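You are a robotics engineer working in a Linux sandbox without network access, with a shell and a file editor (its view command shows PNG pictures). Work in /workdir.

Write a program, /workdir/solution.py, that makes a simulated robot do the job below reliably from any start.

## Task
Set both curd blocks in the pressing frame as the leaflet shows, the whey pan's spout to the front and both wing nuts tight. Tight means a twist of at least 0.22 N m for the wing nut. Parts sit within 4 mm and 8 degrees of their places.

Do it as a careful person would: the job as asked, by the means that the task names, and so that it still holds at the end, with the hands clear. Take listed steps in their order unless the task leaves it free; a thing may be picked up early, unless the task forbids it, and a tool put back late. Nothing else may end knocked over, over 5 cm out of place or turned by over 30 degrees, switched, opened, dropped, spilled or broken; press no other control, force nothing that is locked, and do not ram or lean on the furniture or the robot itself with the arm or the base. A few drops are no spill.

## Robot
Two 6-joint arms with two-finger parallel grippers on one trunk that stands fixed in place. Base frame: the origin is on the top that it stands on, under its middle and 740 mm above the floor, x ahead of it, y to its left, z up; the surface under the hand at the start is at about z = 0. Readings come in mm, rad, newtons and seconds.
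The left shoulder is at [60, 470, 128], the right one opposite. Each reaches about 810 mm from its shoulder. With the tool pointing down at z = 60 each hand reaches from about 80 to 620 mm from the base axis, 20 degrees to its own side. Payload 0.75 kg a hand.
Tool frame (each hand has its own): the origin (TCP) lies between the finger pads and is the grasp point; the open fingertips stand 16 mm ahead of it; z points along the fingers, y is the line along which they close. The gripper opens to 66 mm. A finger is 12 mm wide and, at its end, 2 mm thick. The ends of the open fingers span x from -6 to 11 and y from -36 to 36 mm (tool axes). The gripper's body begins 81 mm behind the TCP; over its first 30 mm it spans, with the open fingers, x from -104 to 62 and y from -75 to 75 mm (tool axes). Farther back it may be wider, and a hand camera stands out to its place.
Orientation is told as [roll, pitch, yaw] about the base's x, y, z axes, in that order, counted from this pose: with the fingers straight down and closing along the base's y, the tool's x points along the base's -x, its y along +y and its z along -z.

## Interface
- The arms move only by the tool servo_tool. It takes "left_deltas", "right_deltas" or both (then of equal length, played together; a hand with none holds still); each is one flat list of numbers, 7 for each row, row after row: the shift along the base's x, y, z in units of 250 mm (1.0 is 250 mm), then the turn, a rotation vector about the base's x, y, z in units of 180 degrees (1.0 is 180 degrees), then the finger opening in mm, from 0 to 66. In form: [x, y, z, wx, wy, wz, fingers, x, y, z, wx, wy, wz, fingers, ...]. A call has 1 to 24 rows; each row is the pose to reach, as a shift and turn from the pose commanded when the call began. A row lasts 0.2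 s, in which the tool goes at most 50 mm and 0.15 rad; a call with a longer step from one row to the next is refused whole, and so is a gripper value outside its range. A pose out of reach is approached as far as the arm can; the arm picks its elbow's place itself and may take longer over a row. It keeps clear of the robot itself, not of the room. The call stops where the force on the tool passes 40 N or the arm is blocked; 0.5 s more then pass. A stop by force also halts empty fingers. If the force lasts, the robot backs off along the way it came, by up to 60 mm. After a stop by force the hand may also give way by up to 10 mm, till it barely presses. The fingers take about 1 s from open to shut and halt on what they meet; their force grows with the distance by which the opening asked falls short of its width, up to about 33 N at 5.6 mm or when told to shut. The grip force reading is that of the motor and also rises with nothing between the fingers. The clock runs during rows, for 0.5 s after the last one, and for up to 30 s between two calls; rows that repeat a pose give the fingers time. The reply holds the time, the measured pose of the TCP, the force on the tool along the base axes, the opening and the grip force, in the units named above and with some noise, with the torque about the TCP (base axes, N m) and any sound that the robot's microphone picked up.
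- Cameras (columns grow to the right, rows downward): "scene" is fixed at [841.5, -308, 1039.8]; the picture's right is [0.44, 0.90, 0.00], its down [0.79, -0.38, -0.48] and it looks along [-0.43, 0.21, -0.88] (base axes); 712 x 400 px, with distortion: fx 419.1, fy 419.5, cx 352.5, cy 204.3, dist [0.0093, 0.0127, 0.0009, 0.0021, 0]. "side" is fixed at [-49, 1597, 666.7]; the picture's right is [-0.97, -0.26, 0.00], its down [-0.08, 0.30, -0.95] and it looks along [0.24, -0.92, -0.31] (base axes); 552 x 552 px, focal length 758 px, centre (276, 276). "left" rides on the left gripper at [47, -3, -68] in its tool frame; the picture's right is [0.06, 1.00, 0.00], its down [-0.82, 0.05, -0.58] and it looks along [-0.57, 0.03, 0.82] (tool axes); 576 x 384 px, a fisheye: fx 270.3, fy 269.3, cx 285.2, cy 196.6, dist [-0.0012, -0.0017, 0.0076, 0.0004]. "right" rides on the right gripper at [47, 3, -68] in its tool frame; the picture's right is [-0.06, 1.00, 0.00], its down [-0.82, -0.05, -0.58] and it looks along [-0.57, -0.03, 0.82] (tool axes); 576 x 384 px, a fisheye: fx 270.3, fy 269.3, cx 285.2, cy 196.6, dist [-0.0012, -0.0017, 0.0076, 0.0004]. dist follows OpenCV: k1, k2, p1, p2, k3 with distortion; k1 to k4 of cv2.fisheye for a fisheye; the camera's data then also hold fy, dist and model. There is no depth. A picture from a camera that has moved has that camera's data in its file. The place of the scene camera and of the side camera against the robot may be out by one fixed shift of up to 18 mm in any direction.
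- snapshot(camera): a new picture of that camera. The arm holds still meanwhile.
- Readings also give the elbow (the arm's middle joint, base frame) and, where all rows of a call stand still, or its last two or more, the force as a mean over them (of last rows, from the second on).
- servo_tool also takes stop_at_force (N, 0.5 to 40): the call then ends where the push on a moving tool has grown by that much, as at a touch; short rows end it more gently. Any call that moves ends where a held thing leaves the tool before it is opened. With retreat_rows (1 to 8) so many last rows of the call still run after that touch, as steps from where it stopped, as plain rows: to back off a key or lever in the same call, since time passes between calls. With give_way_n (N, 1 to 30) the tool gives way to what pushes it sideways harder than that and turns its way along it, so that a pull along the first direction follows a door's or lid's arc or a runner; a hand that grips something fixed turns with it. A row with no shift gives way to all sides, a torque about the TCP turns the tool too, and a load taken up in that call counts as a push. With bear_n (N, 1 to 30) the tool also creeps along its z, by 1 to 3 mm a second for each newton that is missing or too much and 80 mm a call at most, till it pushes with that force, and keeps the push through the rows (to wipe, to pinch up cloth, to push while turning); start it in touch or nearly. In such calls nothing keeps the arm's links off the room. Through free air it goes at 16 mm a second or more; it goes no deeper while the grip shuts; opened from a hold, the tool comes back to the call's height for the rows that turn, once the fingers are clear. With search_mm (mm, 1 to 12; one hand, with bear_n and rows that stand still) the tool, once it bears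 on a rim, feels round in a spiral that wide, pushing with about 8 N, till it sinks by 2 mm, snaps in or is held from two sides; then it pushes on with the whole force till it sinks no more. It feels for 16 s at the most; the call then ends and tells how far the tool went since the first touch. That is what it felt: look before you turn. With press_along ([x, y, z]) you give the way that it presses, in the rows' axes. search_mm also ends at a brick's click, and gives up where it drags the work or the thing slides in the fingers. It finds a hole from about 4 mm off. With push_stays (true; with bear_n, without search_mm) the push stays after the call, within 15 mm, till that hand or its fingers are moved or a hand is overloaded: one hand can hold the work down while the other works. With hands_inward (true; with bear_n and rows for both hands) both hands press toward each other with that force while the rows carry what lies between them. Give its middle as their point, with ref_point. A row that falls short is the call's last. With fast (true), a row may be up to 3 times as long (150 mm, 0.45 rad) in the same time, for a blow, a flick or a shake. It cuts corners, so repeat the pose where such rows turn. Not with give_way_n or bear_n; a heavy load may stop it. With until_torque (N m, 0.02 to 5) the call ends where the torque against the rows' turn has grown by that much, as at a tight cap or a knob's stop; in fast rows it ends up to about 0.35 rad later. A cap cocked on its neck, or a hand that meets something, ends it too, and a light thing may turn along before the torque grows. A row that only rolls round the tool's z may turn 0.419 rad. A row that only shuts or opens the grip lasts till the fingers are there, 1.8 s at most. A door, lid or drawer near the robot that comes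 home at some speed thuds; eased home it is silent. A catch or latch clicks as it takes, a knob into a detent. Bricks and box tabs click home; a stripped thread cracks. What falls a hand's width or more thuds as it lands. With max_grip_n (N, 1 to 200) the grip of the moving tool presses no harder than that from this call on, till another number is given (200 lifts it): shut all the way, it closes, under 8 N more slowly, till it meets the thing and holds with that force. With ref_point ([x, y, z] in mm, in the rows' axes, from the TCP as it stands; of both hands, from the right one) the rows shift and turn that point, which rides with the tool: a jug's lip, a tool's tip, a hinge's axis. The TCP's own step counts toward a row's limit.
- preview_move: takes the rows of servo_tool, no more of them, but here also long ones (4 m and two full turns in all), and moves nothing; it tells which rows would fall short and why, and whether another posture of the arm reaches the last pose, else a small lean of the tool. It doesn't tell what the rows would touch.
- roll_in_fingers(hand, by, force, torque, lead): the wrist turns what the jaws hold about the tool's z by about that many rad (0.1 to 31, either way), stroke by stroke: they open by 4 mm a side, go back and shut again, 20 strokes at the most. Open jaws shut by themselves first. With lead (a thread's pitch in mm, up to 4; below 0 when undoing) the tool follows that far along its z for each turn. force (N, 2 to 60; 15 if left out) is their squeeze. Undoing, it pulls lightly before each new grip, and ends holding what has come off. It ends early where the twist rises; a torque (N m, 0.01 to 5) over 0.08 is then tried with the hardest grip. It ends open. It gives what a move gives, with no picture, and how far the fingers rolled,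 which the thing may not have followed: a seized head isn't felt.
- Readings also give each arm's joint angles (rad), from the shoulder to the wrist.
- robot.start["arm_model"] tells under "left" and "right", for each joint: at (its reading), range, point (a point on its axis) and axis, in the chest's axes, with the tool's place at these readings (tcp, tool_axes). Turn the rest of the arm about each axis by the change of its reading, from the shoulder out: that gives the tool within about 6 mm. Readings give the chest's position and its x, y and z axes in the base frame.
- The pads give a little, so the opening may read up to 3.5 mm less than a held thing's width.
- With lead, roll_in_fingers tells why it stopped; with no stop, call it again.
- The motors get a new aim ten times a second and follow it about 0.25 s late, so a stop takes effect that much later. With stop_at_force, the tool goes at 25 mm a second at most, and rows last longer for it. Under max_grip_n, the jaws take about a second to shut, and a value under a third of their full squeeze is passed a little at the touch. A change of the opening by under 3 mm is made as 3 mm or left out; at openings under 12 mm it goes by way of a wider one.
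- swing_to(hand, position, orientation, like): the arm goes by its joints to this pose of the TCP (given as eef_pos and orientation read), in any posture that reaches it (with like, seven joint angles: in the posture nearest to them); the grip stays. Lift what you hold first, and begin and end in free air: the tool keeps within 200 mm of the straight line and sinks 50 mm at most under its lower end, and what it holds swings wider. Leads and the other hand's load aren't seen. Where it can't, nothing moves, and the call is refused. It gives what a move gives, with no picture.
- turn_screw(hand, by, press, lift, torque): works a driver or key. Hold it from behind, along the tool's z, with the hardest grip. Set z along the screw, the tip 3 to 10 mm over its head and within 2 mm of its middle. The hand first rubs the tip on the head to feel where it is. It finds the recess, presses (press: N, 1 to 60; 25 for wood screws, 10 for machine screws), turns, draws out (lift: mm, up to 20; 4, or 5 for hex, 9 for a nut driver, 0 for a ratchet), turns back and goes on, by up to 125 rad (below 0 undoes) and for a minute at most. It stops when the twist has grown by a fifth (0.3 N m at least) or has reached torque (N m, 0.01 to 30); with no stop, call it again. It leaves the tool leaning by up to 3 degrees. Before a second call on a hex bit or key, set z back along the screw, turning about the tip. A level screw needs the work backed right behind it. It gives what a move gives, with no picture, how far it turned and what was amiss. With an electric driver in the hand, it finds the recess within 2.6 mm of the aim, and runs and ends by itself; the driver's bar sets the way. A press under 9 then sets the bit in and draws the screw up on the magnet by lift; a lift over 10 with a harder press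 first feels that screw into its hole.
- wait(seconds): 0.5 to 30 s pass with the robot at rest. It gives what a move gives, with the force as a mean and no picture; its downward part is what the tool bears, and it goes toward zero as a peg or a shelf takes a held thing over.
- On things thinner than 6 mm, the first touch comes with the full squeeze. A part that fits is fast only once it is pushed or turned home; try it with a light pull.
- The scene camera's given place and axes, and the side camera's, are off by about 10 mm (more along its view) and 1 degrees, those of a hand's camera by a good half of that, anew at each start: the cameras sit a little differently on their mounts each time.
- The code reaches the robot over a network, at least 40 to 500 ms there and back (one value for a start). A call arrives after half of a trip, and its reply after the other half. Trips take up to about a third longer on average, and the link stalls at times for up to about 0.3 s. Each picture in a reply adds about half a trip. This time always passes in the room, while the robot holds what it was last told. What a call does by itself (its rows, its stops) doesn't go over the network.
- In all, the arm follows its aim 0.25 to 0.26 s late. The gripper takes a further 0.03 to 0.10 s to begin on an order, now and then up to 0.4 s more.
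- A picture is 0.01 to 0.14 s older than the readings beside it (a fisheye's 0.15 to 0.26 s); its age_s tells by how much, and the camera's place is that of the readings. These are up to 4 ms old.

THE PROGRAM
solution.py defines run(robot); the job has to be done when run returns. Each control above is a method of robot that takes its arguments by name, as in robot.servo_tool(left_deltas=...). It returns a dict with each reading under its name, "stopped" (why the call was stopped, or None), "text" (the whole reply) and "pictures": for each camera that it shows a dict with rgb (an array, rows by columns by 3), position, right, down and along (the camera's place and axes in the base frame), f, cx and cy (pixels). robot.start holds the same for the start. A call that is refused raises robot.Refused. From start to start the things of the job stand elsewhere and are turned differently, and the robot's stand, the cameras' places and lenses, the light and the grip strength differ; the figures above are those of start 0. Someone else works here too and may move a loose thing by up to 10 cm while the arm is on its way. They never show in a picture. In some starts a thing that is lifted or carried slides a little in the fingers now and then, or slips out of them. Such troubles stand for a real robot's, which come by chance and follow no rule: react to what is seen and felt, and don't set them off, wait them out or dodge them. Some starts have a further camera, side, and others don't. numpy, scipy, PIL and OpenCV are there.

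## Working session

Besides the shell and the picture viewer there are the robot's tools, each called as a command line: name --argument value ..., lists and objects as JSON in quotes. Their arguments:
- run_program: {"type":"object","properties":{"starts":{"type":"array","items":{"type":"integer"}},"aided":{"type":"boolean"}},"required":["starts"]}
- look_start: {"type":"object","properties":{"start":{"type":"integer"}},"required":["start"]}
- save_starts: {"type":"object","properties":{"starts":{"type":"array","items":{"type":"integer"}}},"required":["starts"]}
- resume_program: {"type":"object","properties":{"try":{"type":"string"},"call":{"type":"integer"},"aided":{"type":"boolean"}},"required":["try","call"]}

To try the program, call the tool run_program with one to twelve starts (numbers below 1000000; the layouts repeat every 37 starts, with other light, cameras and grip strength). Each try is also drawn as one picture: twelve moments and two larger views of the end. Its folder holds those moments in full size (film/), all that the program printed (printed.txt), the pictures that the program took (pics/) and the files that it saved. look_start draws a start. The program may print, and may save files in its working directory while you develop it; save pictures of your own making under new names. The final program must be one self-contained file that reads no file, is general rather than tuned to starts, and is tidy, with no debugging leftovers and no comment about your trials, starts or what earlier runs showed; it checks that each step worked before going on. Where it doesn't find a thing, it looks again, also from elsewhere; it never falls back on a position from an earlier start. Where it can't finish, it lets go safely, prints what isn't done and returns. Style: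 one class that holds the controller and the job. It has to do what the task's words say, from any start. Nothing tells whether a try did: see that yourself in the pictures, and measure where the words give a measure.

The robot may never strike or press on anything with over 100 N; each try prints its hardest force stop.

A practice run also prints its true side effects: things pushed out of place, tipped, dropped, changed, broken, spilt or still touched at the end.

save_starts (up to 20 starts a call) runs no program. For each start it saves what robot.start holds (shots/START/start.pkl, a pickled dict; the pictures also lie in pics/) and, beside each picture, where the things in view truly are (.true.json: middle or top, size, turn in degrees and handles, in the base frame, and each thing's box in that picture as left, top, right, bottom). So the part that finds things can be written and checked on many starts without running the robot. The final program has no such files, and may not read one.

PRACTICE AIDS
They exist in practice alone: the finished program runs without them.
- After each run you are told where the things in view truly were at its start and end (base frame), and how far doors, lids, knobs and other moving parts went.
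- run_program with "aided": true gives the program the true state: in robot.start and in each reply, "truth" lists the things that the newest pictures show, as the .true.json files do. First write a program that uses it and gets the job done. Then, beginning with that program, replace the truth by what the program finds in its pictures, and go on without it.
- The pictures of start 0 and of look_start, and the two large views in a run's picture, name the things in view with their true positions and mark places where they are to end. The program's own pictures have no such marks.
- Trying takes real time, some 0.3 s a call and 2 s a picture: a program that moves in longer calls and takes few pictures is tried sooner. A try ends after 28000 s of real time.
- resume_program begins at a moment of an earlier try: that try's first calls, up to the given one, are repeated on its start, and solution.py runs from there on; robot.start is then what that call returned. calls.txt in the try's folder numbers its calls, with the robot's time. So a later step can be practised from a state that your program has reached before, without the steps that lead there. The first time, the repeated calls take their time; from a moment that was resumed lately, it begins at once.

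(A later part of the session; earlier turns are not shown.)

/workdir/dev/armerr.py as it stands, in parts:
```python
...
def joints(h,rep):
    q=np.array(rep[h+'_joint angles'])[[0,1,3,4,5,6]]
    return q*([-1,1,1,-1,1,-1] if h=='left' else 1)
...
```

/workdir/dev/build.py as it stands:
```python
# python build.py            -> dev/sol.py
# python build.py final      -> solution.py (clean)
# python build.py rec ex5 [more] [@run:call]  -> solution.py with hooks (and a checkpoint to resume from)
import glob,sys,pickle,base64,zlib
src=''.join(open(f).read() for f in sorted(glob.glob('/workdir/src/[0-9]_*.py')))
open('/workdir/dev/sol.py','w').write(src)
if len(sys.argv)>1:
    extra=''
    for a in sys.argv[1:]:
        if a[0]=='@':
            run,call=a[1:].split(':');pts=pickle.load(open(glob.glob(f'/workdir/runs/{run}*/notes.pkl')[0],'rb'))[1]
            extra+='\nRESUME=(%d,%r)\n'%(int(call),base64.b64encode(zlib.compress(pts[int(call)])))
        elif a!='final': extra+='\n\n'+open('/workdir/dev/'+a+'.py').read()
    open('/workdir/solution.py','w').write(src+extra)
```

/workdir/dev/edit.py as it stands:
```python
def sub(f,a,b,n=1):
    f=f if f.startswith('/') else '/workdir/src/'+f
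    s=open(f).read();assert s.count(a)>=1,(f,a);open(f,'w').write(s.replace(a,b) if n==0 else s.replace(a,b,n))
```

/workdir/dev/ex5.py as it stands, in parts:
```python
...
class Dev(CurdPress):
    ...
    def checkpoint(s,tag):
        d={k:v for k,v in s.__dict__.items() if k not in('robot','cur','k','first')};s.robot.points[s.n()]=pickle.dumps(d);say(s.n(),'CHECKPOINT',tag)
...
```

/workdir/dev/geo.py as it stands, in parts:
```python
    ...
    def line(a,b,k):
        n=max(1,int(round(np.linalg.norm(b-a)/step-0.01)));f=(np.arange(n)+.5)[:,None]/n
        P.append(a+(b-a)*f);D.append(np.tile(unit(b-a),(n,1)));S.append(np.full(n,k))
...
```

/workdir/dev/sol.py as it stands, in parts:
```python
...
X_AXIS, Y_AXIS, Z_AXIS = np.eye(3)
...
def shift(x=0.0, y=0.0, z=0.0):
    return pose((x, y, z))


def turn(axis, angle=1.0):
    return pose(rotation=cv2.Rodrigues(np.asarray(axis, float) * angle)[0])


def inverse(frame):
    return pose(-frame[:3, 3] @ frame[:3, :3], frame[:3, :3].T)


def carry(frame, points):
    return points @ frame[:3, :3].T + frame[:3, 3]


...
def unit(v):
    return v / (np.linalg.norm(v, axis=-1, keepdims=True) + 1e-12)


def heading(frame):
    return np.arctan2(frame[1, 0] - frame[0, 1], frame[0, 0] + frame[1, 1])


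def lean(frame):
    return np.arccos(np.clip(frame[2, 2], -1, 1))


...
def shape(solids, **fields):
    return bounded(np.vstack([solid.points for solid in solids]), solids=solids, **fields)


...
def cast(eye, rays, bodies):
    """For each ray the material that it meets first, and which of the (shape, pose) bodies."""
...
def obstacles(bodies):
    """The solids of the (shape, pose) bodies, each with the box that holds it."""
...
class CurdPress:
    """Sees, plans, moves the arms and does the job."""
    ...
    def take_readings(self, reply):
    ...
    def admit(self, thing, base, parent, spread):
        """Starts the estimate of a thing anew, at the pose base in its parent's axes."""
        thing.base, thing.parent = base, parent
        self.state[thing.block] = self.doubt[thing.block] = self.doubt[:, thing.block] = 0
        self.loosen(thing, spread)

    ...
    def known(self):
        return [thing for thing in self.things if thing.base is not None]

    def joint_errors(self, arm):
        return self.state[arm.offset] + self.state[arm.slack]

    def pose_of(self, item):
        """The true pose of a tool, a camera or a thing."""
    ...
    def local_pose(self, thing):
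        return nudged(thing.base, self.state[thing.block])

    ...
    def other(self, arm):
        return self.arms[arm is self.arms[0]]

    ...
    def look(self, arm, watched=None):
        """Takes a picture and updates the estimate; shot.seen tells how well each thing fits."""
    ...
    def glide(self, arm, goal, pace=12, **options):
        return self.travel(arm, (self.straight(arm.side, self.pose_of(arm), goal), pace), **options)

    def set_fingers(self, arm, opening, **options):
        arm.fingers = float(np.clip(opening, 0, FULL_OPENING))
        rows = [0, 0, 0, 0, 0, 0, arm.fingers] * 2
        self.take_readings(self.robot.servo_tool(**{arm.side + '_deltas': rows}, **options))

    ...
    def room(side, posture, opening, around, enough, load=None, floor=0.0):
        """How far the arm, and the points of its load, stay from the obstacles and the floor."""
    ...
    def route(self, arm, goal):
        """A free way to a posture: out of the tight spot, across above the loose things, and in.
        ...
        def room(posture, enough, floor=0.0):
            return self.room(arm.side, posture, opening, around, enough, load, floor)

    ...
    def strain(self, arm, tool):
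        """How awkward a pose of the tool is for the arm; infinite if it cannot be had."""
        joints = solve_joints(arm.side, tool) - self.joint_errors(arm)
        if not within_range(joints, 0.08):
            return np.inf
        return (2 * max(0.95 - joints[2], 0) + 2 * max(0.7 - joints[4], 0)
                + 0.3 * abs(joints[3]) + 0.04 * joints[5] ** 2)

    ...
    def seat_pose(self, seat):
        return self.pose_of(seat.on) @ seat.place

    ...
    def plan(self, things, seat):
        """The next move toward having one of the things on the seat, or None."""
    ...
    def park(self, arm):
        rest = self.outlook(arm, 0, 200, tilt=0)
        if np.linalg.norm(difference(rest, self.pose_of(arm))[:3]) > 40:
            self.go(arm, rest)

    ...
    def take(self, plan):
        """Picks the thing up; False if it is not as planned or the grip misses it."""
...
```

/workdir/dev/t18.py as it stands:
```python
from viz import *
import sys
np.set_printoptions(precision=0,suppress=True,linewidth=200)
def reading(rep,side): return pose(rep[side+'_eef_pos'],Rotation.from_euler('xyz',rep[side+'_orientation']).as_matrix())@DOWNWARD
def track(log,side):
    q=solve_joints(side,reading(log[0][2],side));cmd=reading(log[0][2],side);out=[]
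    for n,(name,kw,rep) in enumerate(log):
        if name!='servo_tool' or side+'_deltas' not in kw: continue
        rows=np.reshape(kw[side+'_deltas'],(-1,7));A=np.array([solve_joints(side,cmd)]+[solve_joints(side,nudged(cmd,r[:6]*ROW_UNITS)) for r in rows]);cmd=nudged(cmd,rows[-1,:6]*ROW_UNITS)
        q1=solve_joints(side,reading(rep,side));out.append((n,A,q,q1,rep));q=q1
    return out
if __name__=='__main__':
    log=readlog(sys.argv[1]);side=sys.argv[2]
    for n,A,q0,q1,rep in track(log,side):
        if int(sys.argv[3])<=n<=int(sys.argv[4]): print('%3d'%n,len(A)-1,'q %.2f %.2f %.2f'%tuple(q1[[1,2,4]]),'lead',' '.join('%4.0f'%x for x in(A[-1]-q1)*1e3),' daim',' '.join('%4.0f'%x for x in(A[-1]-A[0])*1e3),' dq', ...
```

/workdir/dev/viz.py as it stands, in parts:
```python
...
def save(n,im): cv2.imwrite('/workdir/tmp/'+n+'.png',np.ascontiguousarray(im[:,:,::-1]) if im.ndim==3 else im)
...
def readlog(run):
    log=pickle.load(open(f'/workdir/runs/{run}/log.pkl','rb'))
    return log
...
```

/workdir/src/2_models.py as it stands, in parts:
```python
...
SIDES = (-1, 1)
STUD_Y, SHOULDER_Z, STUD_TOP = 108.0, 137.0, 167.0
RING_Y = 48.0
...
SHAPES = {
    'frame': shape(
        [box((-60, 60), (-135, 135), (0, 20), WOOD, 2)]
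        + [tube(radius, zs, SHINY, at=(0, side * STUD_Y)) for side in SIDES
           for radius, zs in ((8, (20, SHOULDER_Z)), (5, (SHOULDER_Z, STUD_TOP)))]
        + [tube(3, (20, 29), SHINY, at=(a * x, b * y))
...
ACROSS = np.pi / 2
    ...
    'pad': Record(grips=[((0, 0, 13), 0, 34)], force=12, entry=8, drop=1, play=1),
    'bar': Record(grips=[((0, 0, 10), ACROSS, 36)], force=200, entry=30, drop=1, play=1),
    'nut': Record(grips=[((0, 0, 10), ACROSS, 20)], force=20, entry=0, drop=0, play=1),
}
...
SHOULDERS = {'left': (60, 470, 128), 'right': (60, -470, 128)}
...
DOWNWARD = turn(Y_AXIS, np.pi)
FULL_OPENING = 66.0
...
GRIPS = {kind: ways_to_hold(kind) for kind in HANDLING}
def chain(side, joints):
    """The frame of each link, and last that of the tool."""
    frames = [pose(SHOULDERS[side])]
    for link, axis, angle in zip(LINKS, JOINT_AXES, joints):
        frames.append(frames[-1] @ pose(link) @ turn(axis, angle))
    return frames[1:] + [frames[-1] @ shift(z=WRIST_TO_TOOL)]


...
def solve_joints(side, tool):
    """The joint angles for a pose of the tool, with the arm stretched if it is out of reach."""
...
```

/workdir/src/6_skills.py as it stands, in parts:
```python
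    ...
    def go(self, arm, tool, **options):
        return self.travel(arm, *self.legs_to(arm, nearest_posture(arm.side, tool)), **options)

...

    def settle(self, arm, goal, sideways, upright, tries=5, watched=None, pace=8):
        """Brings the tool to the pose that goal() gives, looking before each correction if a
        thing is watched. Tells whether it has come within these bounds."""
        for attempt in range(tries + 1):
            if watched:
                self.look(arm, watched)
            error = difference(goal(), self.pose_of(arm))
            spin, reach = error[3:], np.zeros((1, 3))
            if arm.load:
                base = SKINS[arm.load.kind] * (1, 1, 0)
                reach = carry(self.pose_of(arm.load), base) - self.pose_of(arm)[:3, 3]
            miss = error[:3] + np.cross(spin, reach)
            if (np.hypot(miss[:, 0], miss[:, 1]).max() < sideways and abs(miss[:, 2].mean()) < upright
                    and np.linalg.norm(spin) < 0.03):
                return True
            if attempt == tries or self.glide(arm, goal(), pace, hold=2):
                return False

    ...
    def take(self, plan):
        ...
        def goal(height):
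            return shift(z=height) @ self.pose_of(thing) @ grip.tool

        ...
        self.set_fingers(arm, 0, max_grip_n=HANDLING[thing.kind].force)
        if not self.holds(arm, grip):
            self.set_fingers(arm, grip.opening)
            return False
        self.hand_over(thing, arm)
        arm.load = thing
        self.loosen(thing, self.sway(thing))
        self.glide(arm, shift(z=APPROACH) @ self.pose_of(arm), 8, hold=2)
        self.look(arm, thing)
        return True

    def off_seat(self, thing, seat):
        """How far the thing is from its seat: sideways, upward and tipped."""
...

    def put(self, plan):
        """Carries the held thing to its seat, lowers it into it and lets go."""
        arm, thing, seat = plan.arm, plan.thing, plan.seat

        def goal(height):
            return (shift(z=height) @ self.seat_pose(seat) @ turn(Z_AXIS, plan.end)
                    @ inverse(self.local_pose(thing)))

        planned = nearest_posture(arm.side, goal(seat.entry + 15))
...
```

View /workdir/tmp/look.png

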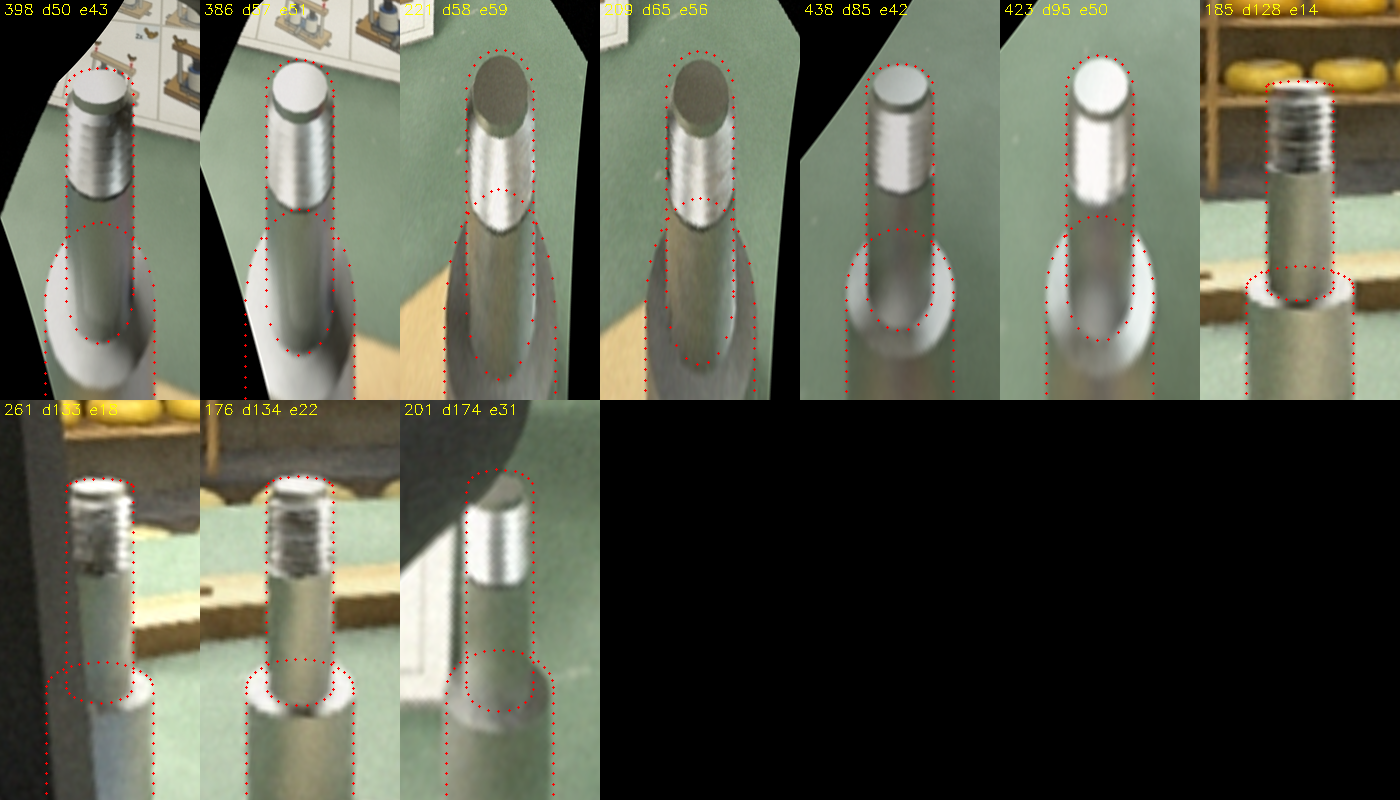

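```bash
cd /workdir/dev; python - <<'EOF'
from edit import sub
sub('2_models.py',"108.0, 137.0, 167.0","108.0, 136.0, 167.0")
sub('2_models.py',"((8, (20, SHOULDER_Z)), (5, (SHOULDER_Z, STUD_TOP)))]","""((8, (20, SHOULDER_Z)), (4.9, (SHOULDER_Z, STUD_TOP - 1.5)),
                              (4.2, (STUD_TOP - 1.5, STUD_TOP)))]""")
sub('2_models.py',"entry=30, drop=1","entry=31, drop=1")
sub('2_models.py',"grips=[((0, 0, 10), ACROSS, 20)], force=20, entry=0","grips=[((0, -3.5, 10), ACROSS, 20)], force=20, entry=0")
sub('6_skills.py',"tries=5, watched=None, pace=8):","tries=5, watched=None, pace=8, eye=None):")
sub('6_skills.py',"                self.look(arm, watched)\n            error","                self.look(eye or arm, watched)\n            error")
sub('6_skills.py',"""        self.look(arm, thing)
        for _ in range(4):
            self.glide(arm, goal(seat.entry + 5), 8, hold=2)
            self.settle(arm, lambda: goal(seat.entry + 4), 0.4 * seat.play, 2.5, 7, thing)""","""        eye = self.post_witness(arm) if thing.kind == 'bar' else arm
        self.look(eye, thing)
        for _ in range(4):
            self.glide(arm, goal(seat.entry + 5), 8, hold=2)
            self.settle(arm, lambda: goal(seat.entry + 4), 0.4 * seat.play, 2.5, 7, thing, eye=eye)""")
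sub('6_skills.py',"""            self.look(arm, thing)
            if self.off_seat""","""            self.look(eye, thing)
            if self.off_seat""")
sub('6_skills.py',"""    def put(self, plan):""","""    def post_witness(self, holder):
        \"\"\"Sets the other hand where its camera sees both ends of the load, which hides its seat
        from the camera of the hand that holds it.\"\"\"
        arm, load = self.other(holder), self.pose_of(holder.load)
        bodies = self.bodies(arm)
        around, number = obstacles(bodies), [id(t) for t in self.known()].index(id(holder.load))
        marks = carry(load, np.array([(0, y, 18) for y in (-124, -100, -70, 70, 100, 124)]))
        views = []
        for angle, distance, tilt in itertools.product(
                np.radians(np.arange(0, 360, 12)), (170, 200, 240), (0, 0.2, 0.4)):
            tool = (shift(*load[:3, 3]) @ turn(Z_AXIS, angle) @ shift(-distance, 0, 40)
                    @ turn(Y_AXIS, -tilt) @ DOWNWARD)
            cost = self.strain(arm, tool) + 0.8 * abs(np.sin(angle)) + distance / 100
            camera = tool @ arm.mount
            rays = unit(marks - camera[:3, 3])
            if (cost < np.inf and np.all(np.abs(rays @ camera[:3, :2]) < (0.72, 0.55))
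                    and np.all(carry(inverse(tool), marks) @ (1, 0, 0.6) < 0)):
                views.append((cost + 0.5 * np.sum(cast(camera[:3, 3], rays, bodies)[1] != number), tool))
        for _, tool in sorted(views, key=lambda view: view[0]):
            posture = solve_joints(arm.side, tool)
            if self.room(arm.side, posture, FULL_OPENING, around, 30) >= 30 and self.route(arm, posture):
                arm.fingers = FULL_OPENING
                self.go(arm, tool, hold=2)
                return arm
        return holder

    def put(self, plan):""")
EOF
cat > up1.py <<'EOF'
def upgrade(c):
    for t in c.installed:
        z={'pan':20,'guide':24,'mould':24,'curd':28,'follower':74,'spring':86,'pad':118}.get(t.kind)
        if z is not None:
            T=c.local_pose(t);c.admit(t,shift(*T[:2,3],z)@turn(Z_AXIS,heading(T)),t.parent,(1,1,.3,.003,.003,.01*bool(t.shape.period)))
EOF
cat > t23.py <<'EOF'
from viz import *
import glob,sol,sys
def restore(run,n):
    notes,pts=pickle.load(open(glob.glob('/workdir/runs/'+run+'*/notes.pkl')[0],'rb'))
    c=CurdPress.__new__(CurdPress);c.__dict__.update(pickle.loads(pts[n]));c.robot=None
    for t in c.things: t.shape=SHAPES[t.kind]
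    return c
def setarm(a,q): a.reading=chain(a.side,q)[6];a.joints=q
if __name__=='__main__':
    c=restore('015',445);bar=[t for t in c.things if t.kind=='bar'][0]
    seat=Record(on=c.frame,place=shift(z=136),entry=31,drop=1,play=1)
    p=c.plan([bar],seat);print(p.arm.side,p.cost,np.degrees(np.pi-lean(p.grip.tool)),p.seat is seat)
    T=shift(z=46)@c.seat_pose(seat)@turn(Z_AXIS,p.end)@p.grip.tool;setarm(p.arm,solve_joints(p.arm.side,T)-c.joint_errors(p.arm));print(p.arm.joints)
    c.admit(bar,inverse(p.grip.tool),p.arm,np.zeros(6));p.arm.load=bar;p.arm.opening=36
    c.go=lambda arm,tool,**k: print(tool,solve_joints(arm.side,tool))
    t=time.time();print(c.post_witness(p.arm).side,time.time()-t)
EOF
python build.py; export OPENBLAS_NUM_THREADS=1; python t23.py
```

```text
left 1.0623853734034259 31.999999999999993 True
[-0.92  0.53  1.   -0.33  1.18 -2.39]
[[ -0.96  -0.21   0.19 200.53]
 [ -0.2    0.98   0.04 -76.24]
 [ -0.2    0.    -0.98 221.94]
 [  0.     0.     0.     1.  ]] [ 1.31  0.13  1.44 -0.18  1.48  1.11]
right 0.17551732063293457
```

```bash
cd /workdir/dev; cat > ex7.py <<'EOF'
def roll(c,arm,by,**k):
    n=int(abs(by)/0.4)+1;ax=arm.reading[:3,2]
    rows=[np.r_[0,0,0,ax*by*min(i+1,n)/n/np.pi,arm.fingers] for i in range(n+1)]
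    rep=c.robot.servo_tool(**{arm.side+'_deltas':np.concatenate(rows).tolist()},**k);c.take_readings(rep)
    ex=[l for l in rep['text'].split('\n') if not l.startswith(('left_','right_','chest','clock','left joints allow','right joints allow'))]
    say('  ',c.n(),'roll %.2f'%by,'q6 %.2f'%arm.joints[5],'tool',(inverse(c.pose_of(c.frame))@c.pose_of(arm))[:3,3],'F',arm.force,'T %.2f %.2f %.2f'%tuple(arm.torque),'w',arm.opening,rep['stopped'],ex);return rep['stopped']
def nut_test(c):
    GRIPS['nut']=[g for g in GRIPS['nut'] if g.cost<0.01]
    seat=Record(on=c.frame,place=shift(0,-108,164),entry=3,drop=0,play=1)
    plan=c.plan([t for t in c.things if t.kind=='nut'],seat);arm,thing=plan.arm,plan.thing
    assert plan.seat is seat and c.take(plan)
    q=solve_joints(arm.side,c.seat_pose(seat)@turn(Z_AXIS,plan.end)@plan.grip.tool);plan.end+=q[5]+1.57
    goal=lambda h: shift(z=h)@c.seat_pose(seat)@turn(Z_AXIS,plan.end)@inverse(c.local_pose(thing))
    c.go(arm,goal(30),hold=2);c.look(arm,thing);c.glide(arm,goal(9),8,hold=2)
    c.settle(arm,lambda:goal(7),.4,2,7,thing);c.checkpoint('nut over stud')
    c.glide(arm,goal(1),3,hold=2);c.look(arm,thing);c.glide(arm,goal(-1),3,hold=2);c.look(arm,thing)
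    for k in range(22):
        stop=roll(c,arm,np.pi,until_torque=0.12)
        if k<3: c.look(arm,thing)
        if k==0: c.checkpoint('first stroke')
        c.set_fingers(arm,66)
        if k<4 or k%4==0 or stop: c.look(arm)
        if stop: break
        roll(c,arm,-np.pi)
        c.glide(arm,shift(z=-.75)@c.pose_of(arm),3)
        c.set_fingers(arm,0)
_asm=CurdPress.assemble
def assemble(c):
    _asm(c)
    for a in c.arms: c.park(a)
    c.checkpoint('nuts');nut_test(c)
Dev.assemble=assemble
EOF
python build.py rec ex5 up1 ex7 @015:445
```

```text
(no output)
```

resume_program --try "015_start0" --call 445

```text
start 0: the program ran to its end; ended at 907 s after 120 calls; force stops 0; side effects: none; picture: runs/016_start0/film.png
truly, at the start (base frame, mm): whey pan middle [269.0, 236.0, 9.0], turned -96.0 degrees; mould guide middle [424.0, 214.0, 15.0], turned 63.0 degrees; baby mould middle [462.0, -181.0, 33.0], turned 122.0 degrees; curd block middle [348.0, -289.0, 23.0], turned -72.0 degrees; mould follower middle [678.0, -317.0, 18.0], turned -125.0 degrees; press spring middle [270.0, -559.0, 20.0], turned 52.0 degrees; spring pad middle [258.0, -12.0, 9.0], turned 103.0 degrees; baby mould middle [503.0, -342.0, 33.0], turned -9.0 degrees; curd block middle [425.0, -328.0, 23.0], turned -92.0 degrees; mould follower middle [150.0, -351.0, 18.0], turned 15.0 degrees; press spring middle [439.0, -410.0, 20.0], turned 47.0 degrees; spring pad middle [281.0, 426.0, 9.0], turned -151.0 degrees; pressing bar middle [469.0, 384.0, 9.0], turned 2.0 degrees; wing nut middle [218.0, -244.0, 13.0], turned -81.0 degrees; wing nut middle [266.0, -344.0, 13.0], turned -109.0 degrees; leaflet middle [664.0, 49.0, 133.0], turned -95.0 degrees
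truly, at the end (base frame, mm): whey pan middle [353.0, -40.0, 29.0], turned -90.0 degrees; mould guide middle [370.0, -41.0, 39.0], turned -91.0 degrees; baby mould middle [369.0, -88.0, 57.0], turned 153.0 degrees; curd block middle [368.0, -88.0, 51.0], turned -64.0 degrees; mould follower middle [370.0, 5.0, 92.0], turned -81.0 degrees; press spring middle [370.0, 6.0, 106.0], turned 115.0 degrees; spring pad middle [371.0, 7.0, 127.0], turned 104.0 degrees; baby mould middle [371.0, 6.0, 57.0], turned 22.0 degrees; curd block middle [372.0, 5.0, 51.0], turned -47.0 degrees; mould follower middle [368.0, -87.0, 92.0], turned -13.0 degrees; press spring middle [367.0, -87.0, 106.0], turned 97.0 degrees; spring pad middle [366.0, -86.0, 127.0], turned -14.0 degrees; pressing bar middle [370.0, -40.0, 146.0], turned 90.0 degrees; wing nut middle [218.0, -244.0, 13.0], turned -81.0 degrees; wing nut middle [370.0, -148.0, 170.0], turned -56.0 degrees; leaflet middle [664.0, 49.0, 133.0], turned -95.0 degrees
calls 565 cpu 13
```

```bash
cd /workdir/runs/016_start0; cut -c1-190 trace.txt | sed 's/|.*//' 
```

```text
445 CHECKPOINT bar
445 TAKE bar left tilt 32 cost 1.1  [466.5 380.8  -0.1]
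   448 look l  
   450 look l  
   451 glide err [-1.5  0.2 -0.4] [ 0.   0.3 -0.1] F [-4.6  0.4  1.4] w 51.7 
   452 glide err [-1.4  0.4 -1.7] [-0.1  0.4 -0.2] F [-7.4  1.8  0.3] w 51.7 
   453 glide err [0.9 0.3 1. ] [ 0.2 -0.3 -0.1] F [1.7 0.9 2.2] w 51.7 
   454 glide err [-0.1  0.1 -0.4] [-0.   0.1 -0.2] F [ 0.1 -0.1  1.7] w 51.7 
   455 fingers 0 -> 35.2 F [ 0.3 -0.5  5.6]
   456 glide err [ 0.5  0.5 -3.7] [0.2 0.4 0.1] F [ 0.6 -0.2 -4.3] w 35.2 
   457 look l bar sup 1.00 rel [  99.3  424.2 -109.4] lean 0.5 yaw -87.6 inhand [ 0.  -0.2  2.5] [0.  0.4 0.1] 
457 PUT
   460 look l bar sup 0.98 rel [ -2.4  -0.1 266.1] lean 19.4 yaw 4.6 inhand [-0.  -0.1  2.6] [0.1 0.4 0. ] 
   463 look r bar sup 0.81 rel [-0.  -7.8 31.6] lean 1.2 yaw -0.1 
   464 glide err [-0.9 -1.1 -4.7] [ 0.5  0.5 -0.2] F [ 7.  -8.3  0.8] w 35.2 
   465 look r bar sup 0.78 rel [-1.5 -1.1 31.4] lean 0.6 yaw -0.1 
   466 glide err [-0.3  0.5 -2.7] [ 0.1  0.  -0.2] F [ 5.  -5.4 -1. ] w 35.2 
   467 look r bar sup 0.81 rel [-0.8  0.6 32.2] lean 0.0 yaw -0.2 
   468 glide err [-0.1  1.2 -3. ] [0.2 0.  0.1] F [ 0.9 -1.4  0. ] w 35.2 
   469 look r bar sup 0.81 rel [-0.5  1.3 32. ] lean 0.1 yaw 0.1 
   470 glide err [-0.3 -0.2  4.4] [-0.2 -0.1  0.2] F [-3.8  7.5 -4.5] w 35.2 
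   471 look r bar sup 0.83 rel [-0.6 -0.2 39.4] lean 0.3 yaw 0.1 
   472 glide err [0.4 0.  1.7] [-0.3 -0.4  0.1] F [ 1.3 -2.2  1.1] w 35.2 
   473 look r bar sup 0.81 rel [ 0.2  0.  36.8] lean 0.6 yaw 0.1 
   474 glide err [-0.8  1.   1.2] [ 0.2  0.4 -0.2] F [-4.7  7.1 -3.8] w 35.2 
   475 look r bar sup 0.78 rel [-1.2  1.  36.1] lean 0.4 yaw -0.2 
   476 glide err [-0.2  0.3  0. ] [ 0.1  0.3 -0.1] F [-2.1  2.6 -0.4] w 35.2 
   477 look r bar sup 0.78 rel [-0.5  0.3 35.1] lean 0.3 yaw -0.1 
   478 glide err [ 0.8 -0.1 -2.5] [-0.1 -0.1  0.2] F [ 5.2 -7.8  1.3] w 35.2 
   479 look r bar sup 0.86 rel [ 0.5 -0.2 32.5] lean 0.1 yaw 0.2 
   480 glide err [-0.2 -0.6 -0.3] [ 0.  -0.3 -0.2] F [ 2.8 -3.7  0. ] w 35.2 
   481 look r bar sup 0.86 rel [-0.4 -0.7 23.8] lean 0.3 yaw -0.1 
   482 glide err [-0.2  0.3  2.4] [-0.5 -0.2 -0.1] F [ 2.2 -3.   2.2] w 35.2 
   483 glide err [-0.1  0.5  0.2] [-0.1 -0.2  0.1] F [-2.4  5.7  1.7] w 35.2 
   484 fingers 51 -> 51.3 F [-3.4  6.4 -1.6]
   485 glide err [ 0.2 -1.   0.7] [-0.  -0.1 -0.5] F [-1.2  2.  -2.4] w 51.3 
   486 look l bar sup 0.88 rel [-0.   0.9  0. ] lean 0.1 yaw -0.3 
489 CHECKPOINT nuts
489 TAKE nut right tilt 0 cost 0.1  [ 261.2 -345.1   -0. ]
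   491 look r  
   493 look r  
   494 glide err [-1.  -0.2 -1.2] [-0.2  0.3 -0.1] F [0.2 0.2 2.3] w 35.2 
   495 fingers 0 -> 20.0 F [1.  1.  5.6]
   496 glide err [-1.  -1.6 -3.1] [-0.2  0.6 -0.1] F [ 0.1  1.2 -3.5] w 20.0 
   497 look r nut sup 0.94 rel [-107.1 -198.5 -137.4] lean 2.0 yaw -19.0 inhand [0.3 0.  0.5] [-0.1 -1.6 -0.2] 
   500 look r nut sup 0.96 rel [ 1.3  1.3 28.8] lean 0.6 yaw 46.1 inhand [0.2 0.  0.6] [-0.2 -1.9 -0.1] 
   501 glide err [-1.8 -0.4 -0.3] [ 0.1  0.2 -0.2] F [5.  5.2 0.4] w 20.0 
   502 look r nut sup 0.94 rel [-1.2  0.7  8.9] lean 0.2 yaw 46.3 inhand [0.1 0.  0.7] [-0.2 -2.  -0.1] 
   503 glide err [-2.6 -1.4 -2.2] [-0.1  0.3  0.3] F [1.9 2.8 0.8] w 20.0 
   504 look r nut sup 0.94 rel [-1.9 -0.4  4.9] lean 0.3 yaw 46.8 inhand [0.  0.  0.8] [-0.2 -2.1 -0.1] 
   505 glide err [-1.1 -2.6 -1. ] [-0.2  0.3  0. ] F [0.1 0.  0.3] w 20.0 
   506 look r nut sup 0.95 rel [-0.4 -1.4  6.4] lean 0.2 yaw 46.6 inhand [-0.   0.   0.9] [-0.2 -2.2 -0.1] 
   507 glide err [-1.  -1.4  0.2] [-0.1 -0.1 -0.2] F [-3.8 -3.8 -2.8] w 20.0 
   508 look r nut sup 0.95 rel [-0.4 -0.3  7.2] lean 0.1 yaw 46.3 inhand [-0.   0.   0.9] [-0.2 -2.2 -0.1] 
   509 glide err [-0.9 -1.1  0.6] [-0.1 -0.1 -0.2] F [-3.1 -2.2 -1.8] w 20.0 
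   510 look r nut sup 0.95 rel [-0.2 -0.1  7.5] lean 0.1 yaw 46.3 inhand [-0.   0.   0.9] [-0.1 -2.2 -0.1] 
510 CHECKPOINT nut over stud
   511 glide err [ 0.6 -1.3  1. ] [ 0.2 -0.1 -0.3] F [1.1 1.7 2.3] w 20.0 
   512 look r nut sup 0.99 rel [ 0.9 -0.2  2. ] lean 0.3 yaw 46.3 inhand [-0.   0.   0.9] [-0.2 -2.2 -0.1] 
   513 glide err [ 0.1 -1.2  0.8] [ 0.1 -0.2 -0.1] F [ 2.5  2.4 11.1] w 20.0 
   514 look r nut sup 0.97 rel [ 1.  -0.4 -0.1] lean 0.2 yaw 46.4 inhand [-0.1  0.   0.9] [-0.1 -2.3 -0.1] 
   515 roll 3.14 q6 1.65 tool [  -1.4 -107.3  182.2] F [1.3 3.7 3.8] T -0.06 0.02 0.06 w 20.0 None []
   516 look r nut sup 0.98 rel [-1.3  1.2 -0.8] lean 2.6 yaw 49.9 inhand [ 0.3 -0.1  1.5] [ 0.3 -0.3  2.2] 
516 CHECKPOINT first stroke
   517 fingers 66 -> 65.8 F [0.8 0.6 1.9]
   518 look r  
   519 roll -3.14 q6 -1.48 tool [  -0.4 -110.1  180.1] F [ 0.2 -0.2  1.4] T -0.01 0.12 -0.02 w 65.8 None []
   520 glide err [-0.   0.   0.6] [-0.   0.   0.4] F [-1.5 -2.6  0.7] w 65.8 
   521 fingers 0 -> 20.0 F [3.1 2.9 5.9]
   522 roll 3.14 q6 1.65 tool [  -2.6 -106.1  179.4] F [ 0.   3.4 -1.7] T 0.22 -0.09 0.06 w 18.7 None []
   523 look r nut sup 0.30 rel [-3.5  2.6 -3.6] lean 4.4 yaw 50.2 inhand [-0.2 -0.1  1.5] [-0.5 -0.7  2.4] 
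   524 fingers 66 -> 66.0 F [-1.8 -1.9 -0.4]
   525 look r  
   526 roll -3.14 q6 -1.48 tool [  -1.  -110.8  179.4] F [-4.5 -4.7 -2.5] T 0.14 -0.14 0.03 w 66.0 None []
   527 glide err [0.4 0.1 0.1] [-0.   0.1  0.1] F [-2.5 -3.8 -1.4] w 66.0 
   528 fingers 0 -> 18.9 F [-0.7 -0.8 -0.6]
   529 roll 3.14 q6 1.64 tool [  -1.2 -106.6  177.8] F [1.4 2.8 0.5] T 0.24 -0.10 0.03 w 19.1 None []
   530 look r nut sup 0.39 rel [-2.5  1.5 -5.1] lean 5.6 yaw 50.3 inhand [-0.2 -0.1  1.5] [-0.5 -0.7  2.4] 
   531 fingers 66 -> 65.6 F [-1.5 -0.9  0.3]
   532 look r  
   533 roll -3.14 q6 -1.48 tool [  -0.2 -111.5  177.1] F [-4.5 -4.9 -2.3] T 0.06 -0.05 -0.01 w 65.6 None []
   534 glide err [-0.1  0.7  0.5] [0.2 0.1 0.4] F [-0.1  0.   1.2] w 65.6 
   535 fingers 0 -> 19.1 F [ 1.6  0.4 -1.2]
   536 roll 3.14 q6 1.64 tool [  -1.9 -106.1  176. ] F [1.  4.6 0.1] T 0.19 -0.02 0.06 w 19.1 None []
   537 fingers 66 -> 65.6 F [1.3 1.8 1.1]
   538 look r  
   539 roll -3.14 q6 -1.49 tool [  -0.1 -111.4  176.1] F [-3.5 -3.4 -0.8] T 0.03 -0.01 0.01 w 65.6 None []
   540 glide err [0.1 0.1 0.7] [ 0.  -0.   0.1] F [-4.  -2.6 -2. ] w 65.6 
   541 fingers 0 -> 19.4 F [-1.4 -0.9 -0.2]
   542 roll 3.14 q6 1.64 tool [  -1.  -106.   174.9] F [0.4 3.4 0.7] T 0.07 -0.05 0.09 w 19.6 None []
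   543 fingers 66 -> 66.0 F [-0.5 -0.1  0.4]
   544 look r  
   545 roll -3.14 q6 -1.49 tool [   0.2 -111.8  175.8] F [-4.  -3.5 -1.5] T 0.16 -0.16 -0.01 w 66.0 None []
   546 glide err [ 0.3  0.2 -0. ] [-0.  0. -0.] F [-4.1 -4.9 -2. ] w 66.0 
   547 fingers 0 -> 19.6 F [4.7 4.1 2.2]
   548 roll 3.14 q6 1.63 tool [  -1.5 -105.6  174.1] F [2.7 6.3 3.4] T 0.13 -0.05 0.06 w 19.6 None []
   549 fingers 66 -> 65.8 F [-3.  -2.   2.8]
   550 roll -3.14 q6 -1.49 tool [   0.4 -110.7  174.5] F [-4.6 -5.4 -3.2] T 0.15 -0.08 0.02 w 66.0 None []
   551 glide err [0.1 0.2 1.2] [0. 0. 0.] F [-0.6 -0.5  1.6] w 66.0 
   552 fingers 0 -> 19.8 F [ 2.4  0.9 -0.3]
   553 roll 3.14 q6 1.63 tool [  -1.7 -105.   172.3] F [0.6 3.6 0.8] T 0.36 -0.04 0.06 w 19.8 None []
   554 fingers 66 -> 65.1 F [-1.4 -1.2  4. ]
   555 roll -3.14 q6 -1.49 tool [   0.8 -111.   173.6] F [-4.  -4.1 -0.5] T 0.11 -0.11 -0.03 w 65.6 None []
   556 glide err [ 0.1  0.1 -0.6] [-0.1  0.2  0.3] F [-5.4 -5.4 -2.4] w 65.6 
   557 fingers 0 -> 18.5 F [ 9.9  5.1 11.1]
   558 roll 3.14 q6 1.63 tool [  -5.3 -102.3  172.6] F [-5.9  2.1 -0.4] T 0.41 -0.23 0.05 w 17.6 None []
   559 fingers 66 -> 65.1 F [-2.7 -1.6  5. ]
   560 roll -3.14 q6 -1.49 tool [   1.4 -111.7  172.1] F [-5.9 -6.4 -1.6] T 0.13 -0.08 0.00 w 65.6 None []
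   561 glide err [0.  0.2 0.7] [-0. -0.  0.] F [-2.5 -2.6 -1.5] w 65.6 
   562 fingers 0 -> 6.2 F [ 9.1 -0.7  3.3]
   563 roll 3.14 q6 -1.21 tool [   9.6 -121.3  171.9] F [-4.9 -4.2 -4.8] T 0.02 -0.29 -0.03 w 5.9 stopped in row 3 (right hand): the torque grew by the amount asked; the commanded pose is no
   564 fingers 66 -> 65.8 F [0.9 0.1 0.8]
   565 look r  
565 CHECKPOINT end
```

```bash
cd /workdir/dev; export OPENBLAS_NUM_THREADS=1; python look.py 016 477 486 510 516 518 532 544 565 cols=3; grep -n "^   563" ../runs/016_start0/trace.txt | cut -c150-900
```

```text
by the amount asked; the commanded pose is now the measured one ['stopped in row 3 (right hand): the torque grew by the amount asked; the commanded pose is now the measured one']
```

View /workdir/tmp/look.png

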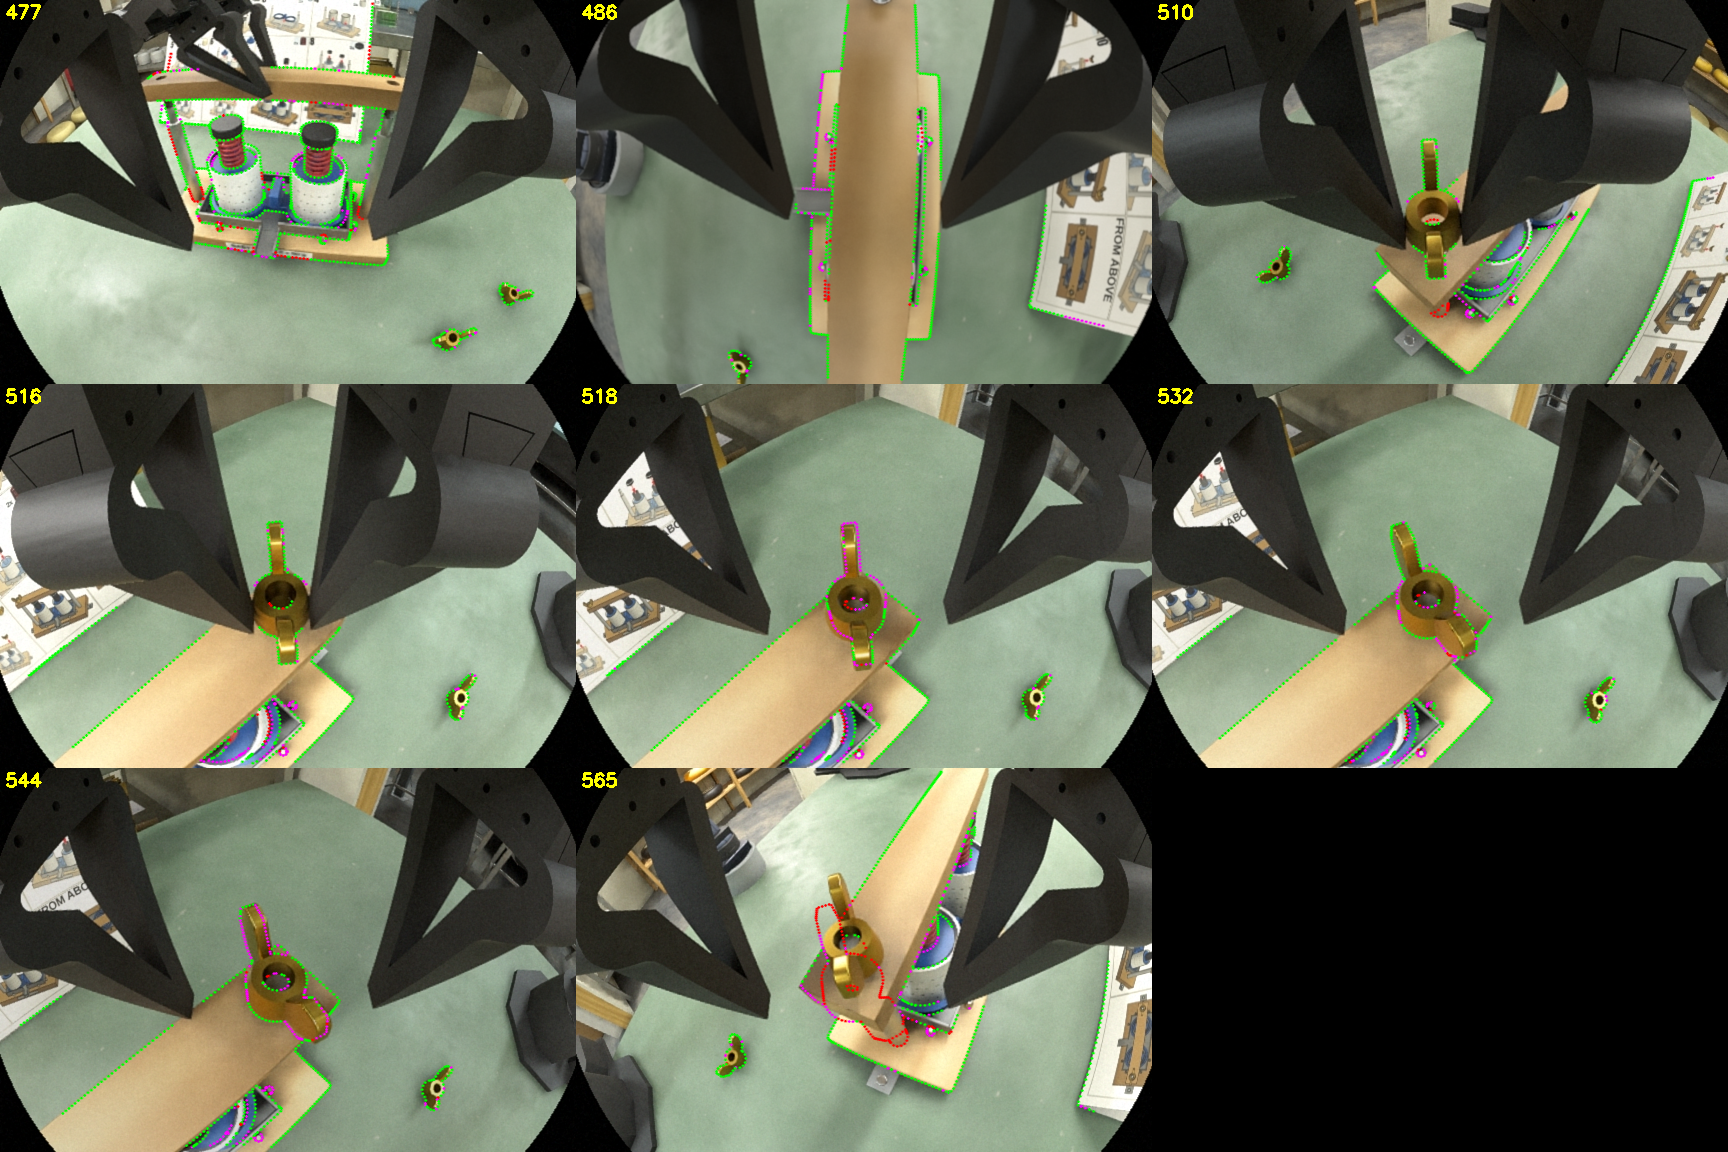

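```bash
cd /workdir/dev; export OPENBLAS_NUM_THREADS=1; cat > t24.py <<'EOF'
from t18 import *
import matplotlib
EOF
python -c "import matplotlib" 2>&1 | tail -1
cat > t24.py <<'EOF'
from t18 import *
full=readlog('013_start0')[:161]+readlog('015_start0')[1:]+readlog('016_start0')[1:66]
im=np.full((900,1500,3),255,np.uint8)
for k,side in enumerate(('left','right')):
    rows=[]
    for n,A,q0,q1,rep in track(full,side):
        d=np.diff(A,axis=0);fr=chain(side,q1);r=np.linalg.norm(fr[4][:2,3]-SHOULDERS[side][:2]);r2=np.linalg.norm(fr[6][:2,3]-SHOULDERS[side][:2])
        for j in(1,2,4):
            nz=np.nonzero(abs(d[:,j])>3e-4)[0]
            if not len(nz): continue
            s=np.sign(d[nz[-1],j]);run=0
            for x in d[:nz[-1]+1,j][::-1]:
                if x*s<-3e-4: break
                run+=abs(x)
            mv=(q1-q0)[j]*s
            if (mv>.006 and run>.006) or run>.09: rows.append((j,s,r,(A[-1]-q1)[j]*1e3,run,n,abs(d[nz[-1],j])))
    rows=np.array(rows)
    for c,j in enumerate((1,2,4)):
        x0,y0=c*500,k*450+225
        for v in range(-50,30,10): cv2.line(im,(x0,y0-v*4-50),(x0+480,y0-v*4-50),(200,200,200) if v else (0,0,0),1);cv2.putText(im,str(v),(x0,y0-v*4-52),0,.4,(0,0,0))
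        for jj,s,r,L,run,n,last in rows[rows[:,0]==j]: cv2.circle(im,(int(x0+(r-100)),int(y0-L*4-50)),4 if run>.12 else 2,(255,0,0) if s>0 else (0,0,255),1 if run>.12 else -1)
        cv2.putText(im,'%s j%d'%(side,j+1),(x0+200,k*450+20),0,.6,(0,0,0))
        for r in(200,300,400,500): cv2.putText(im,str(r),(x0+r-110,k*450+440),0,.4,(0,0,0))
save('look',im)
EOF
python t24.py
```

```text
ModuleNotFoundError: No module named 'matplotlib'
```

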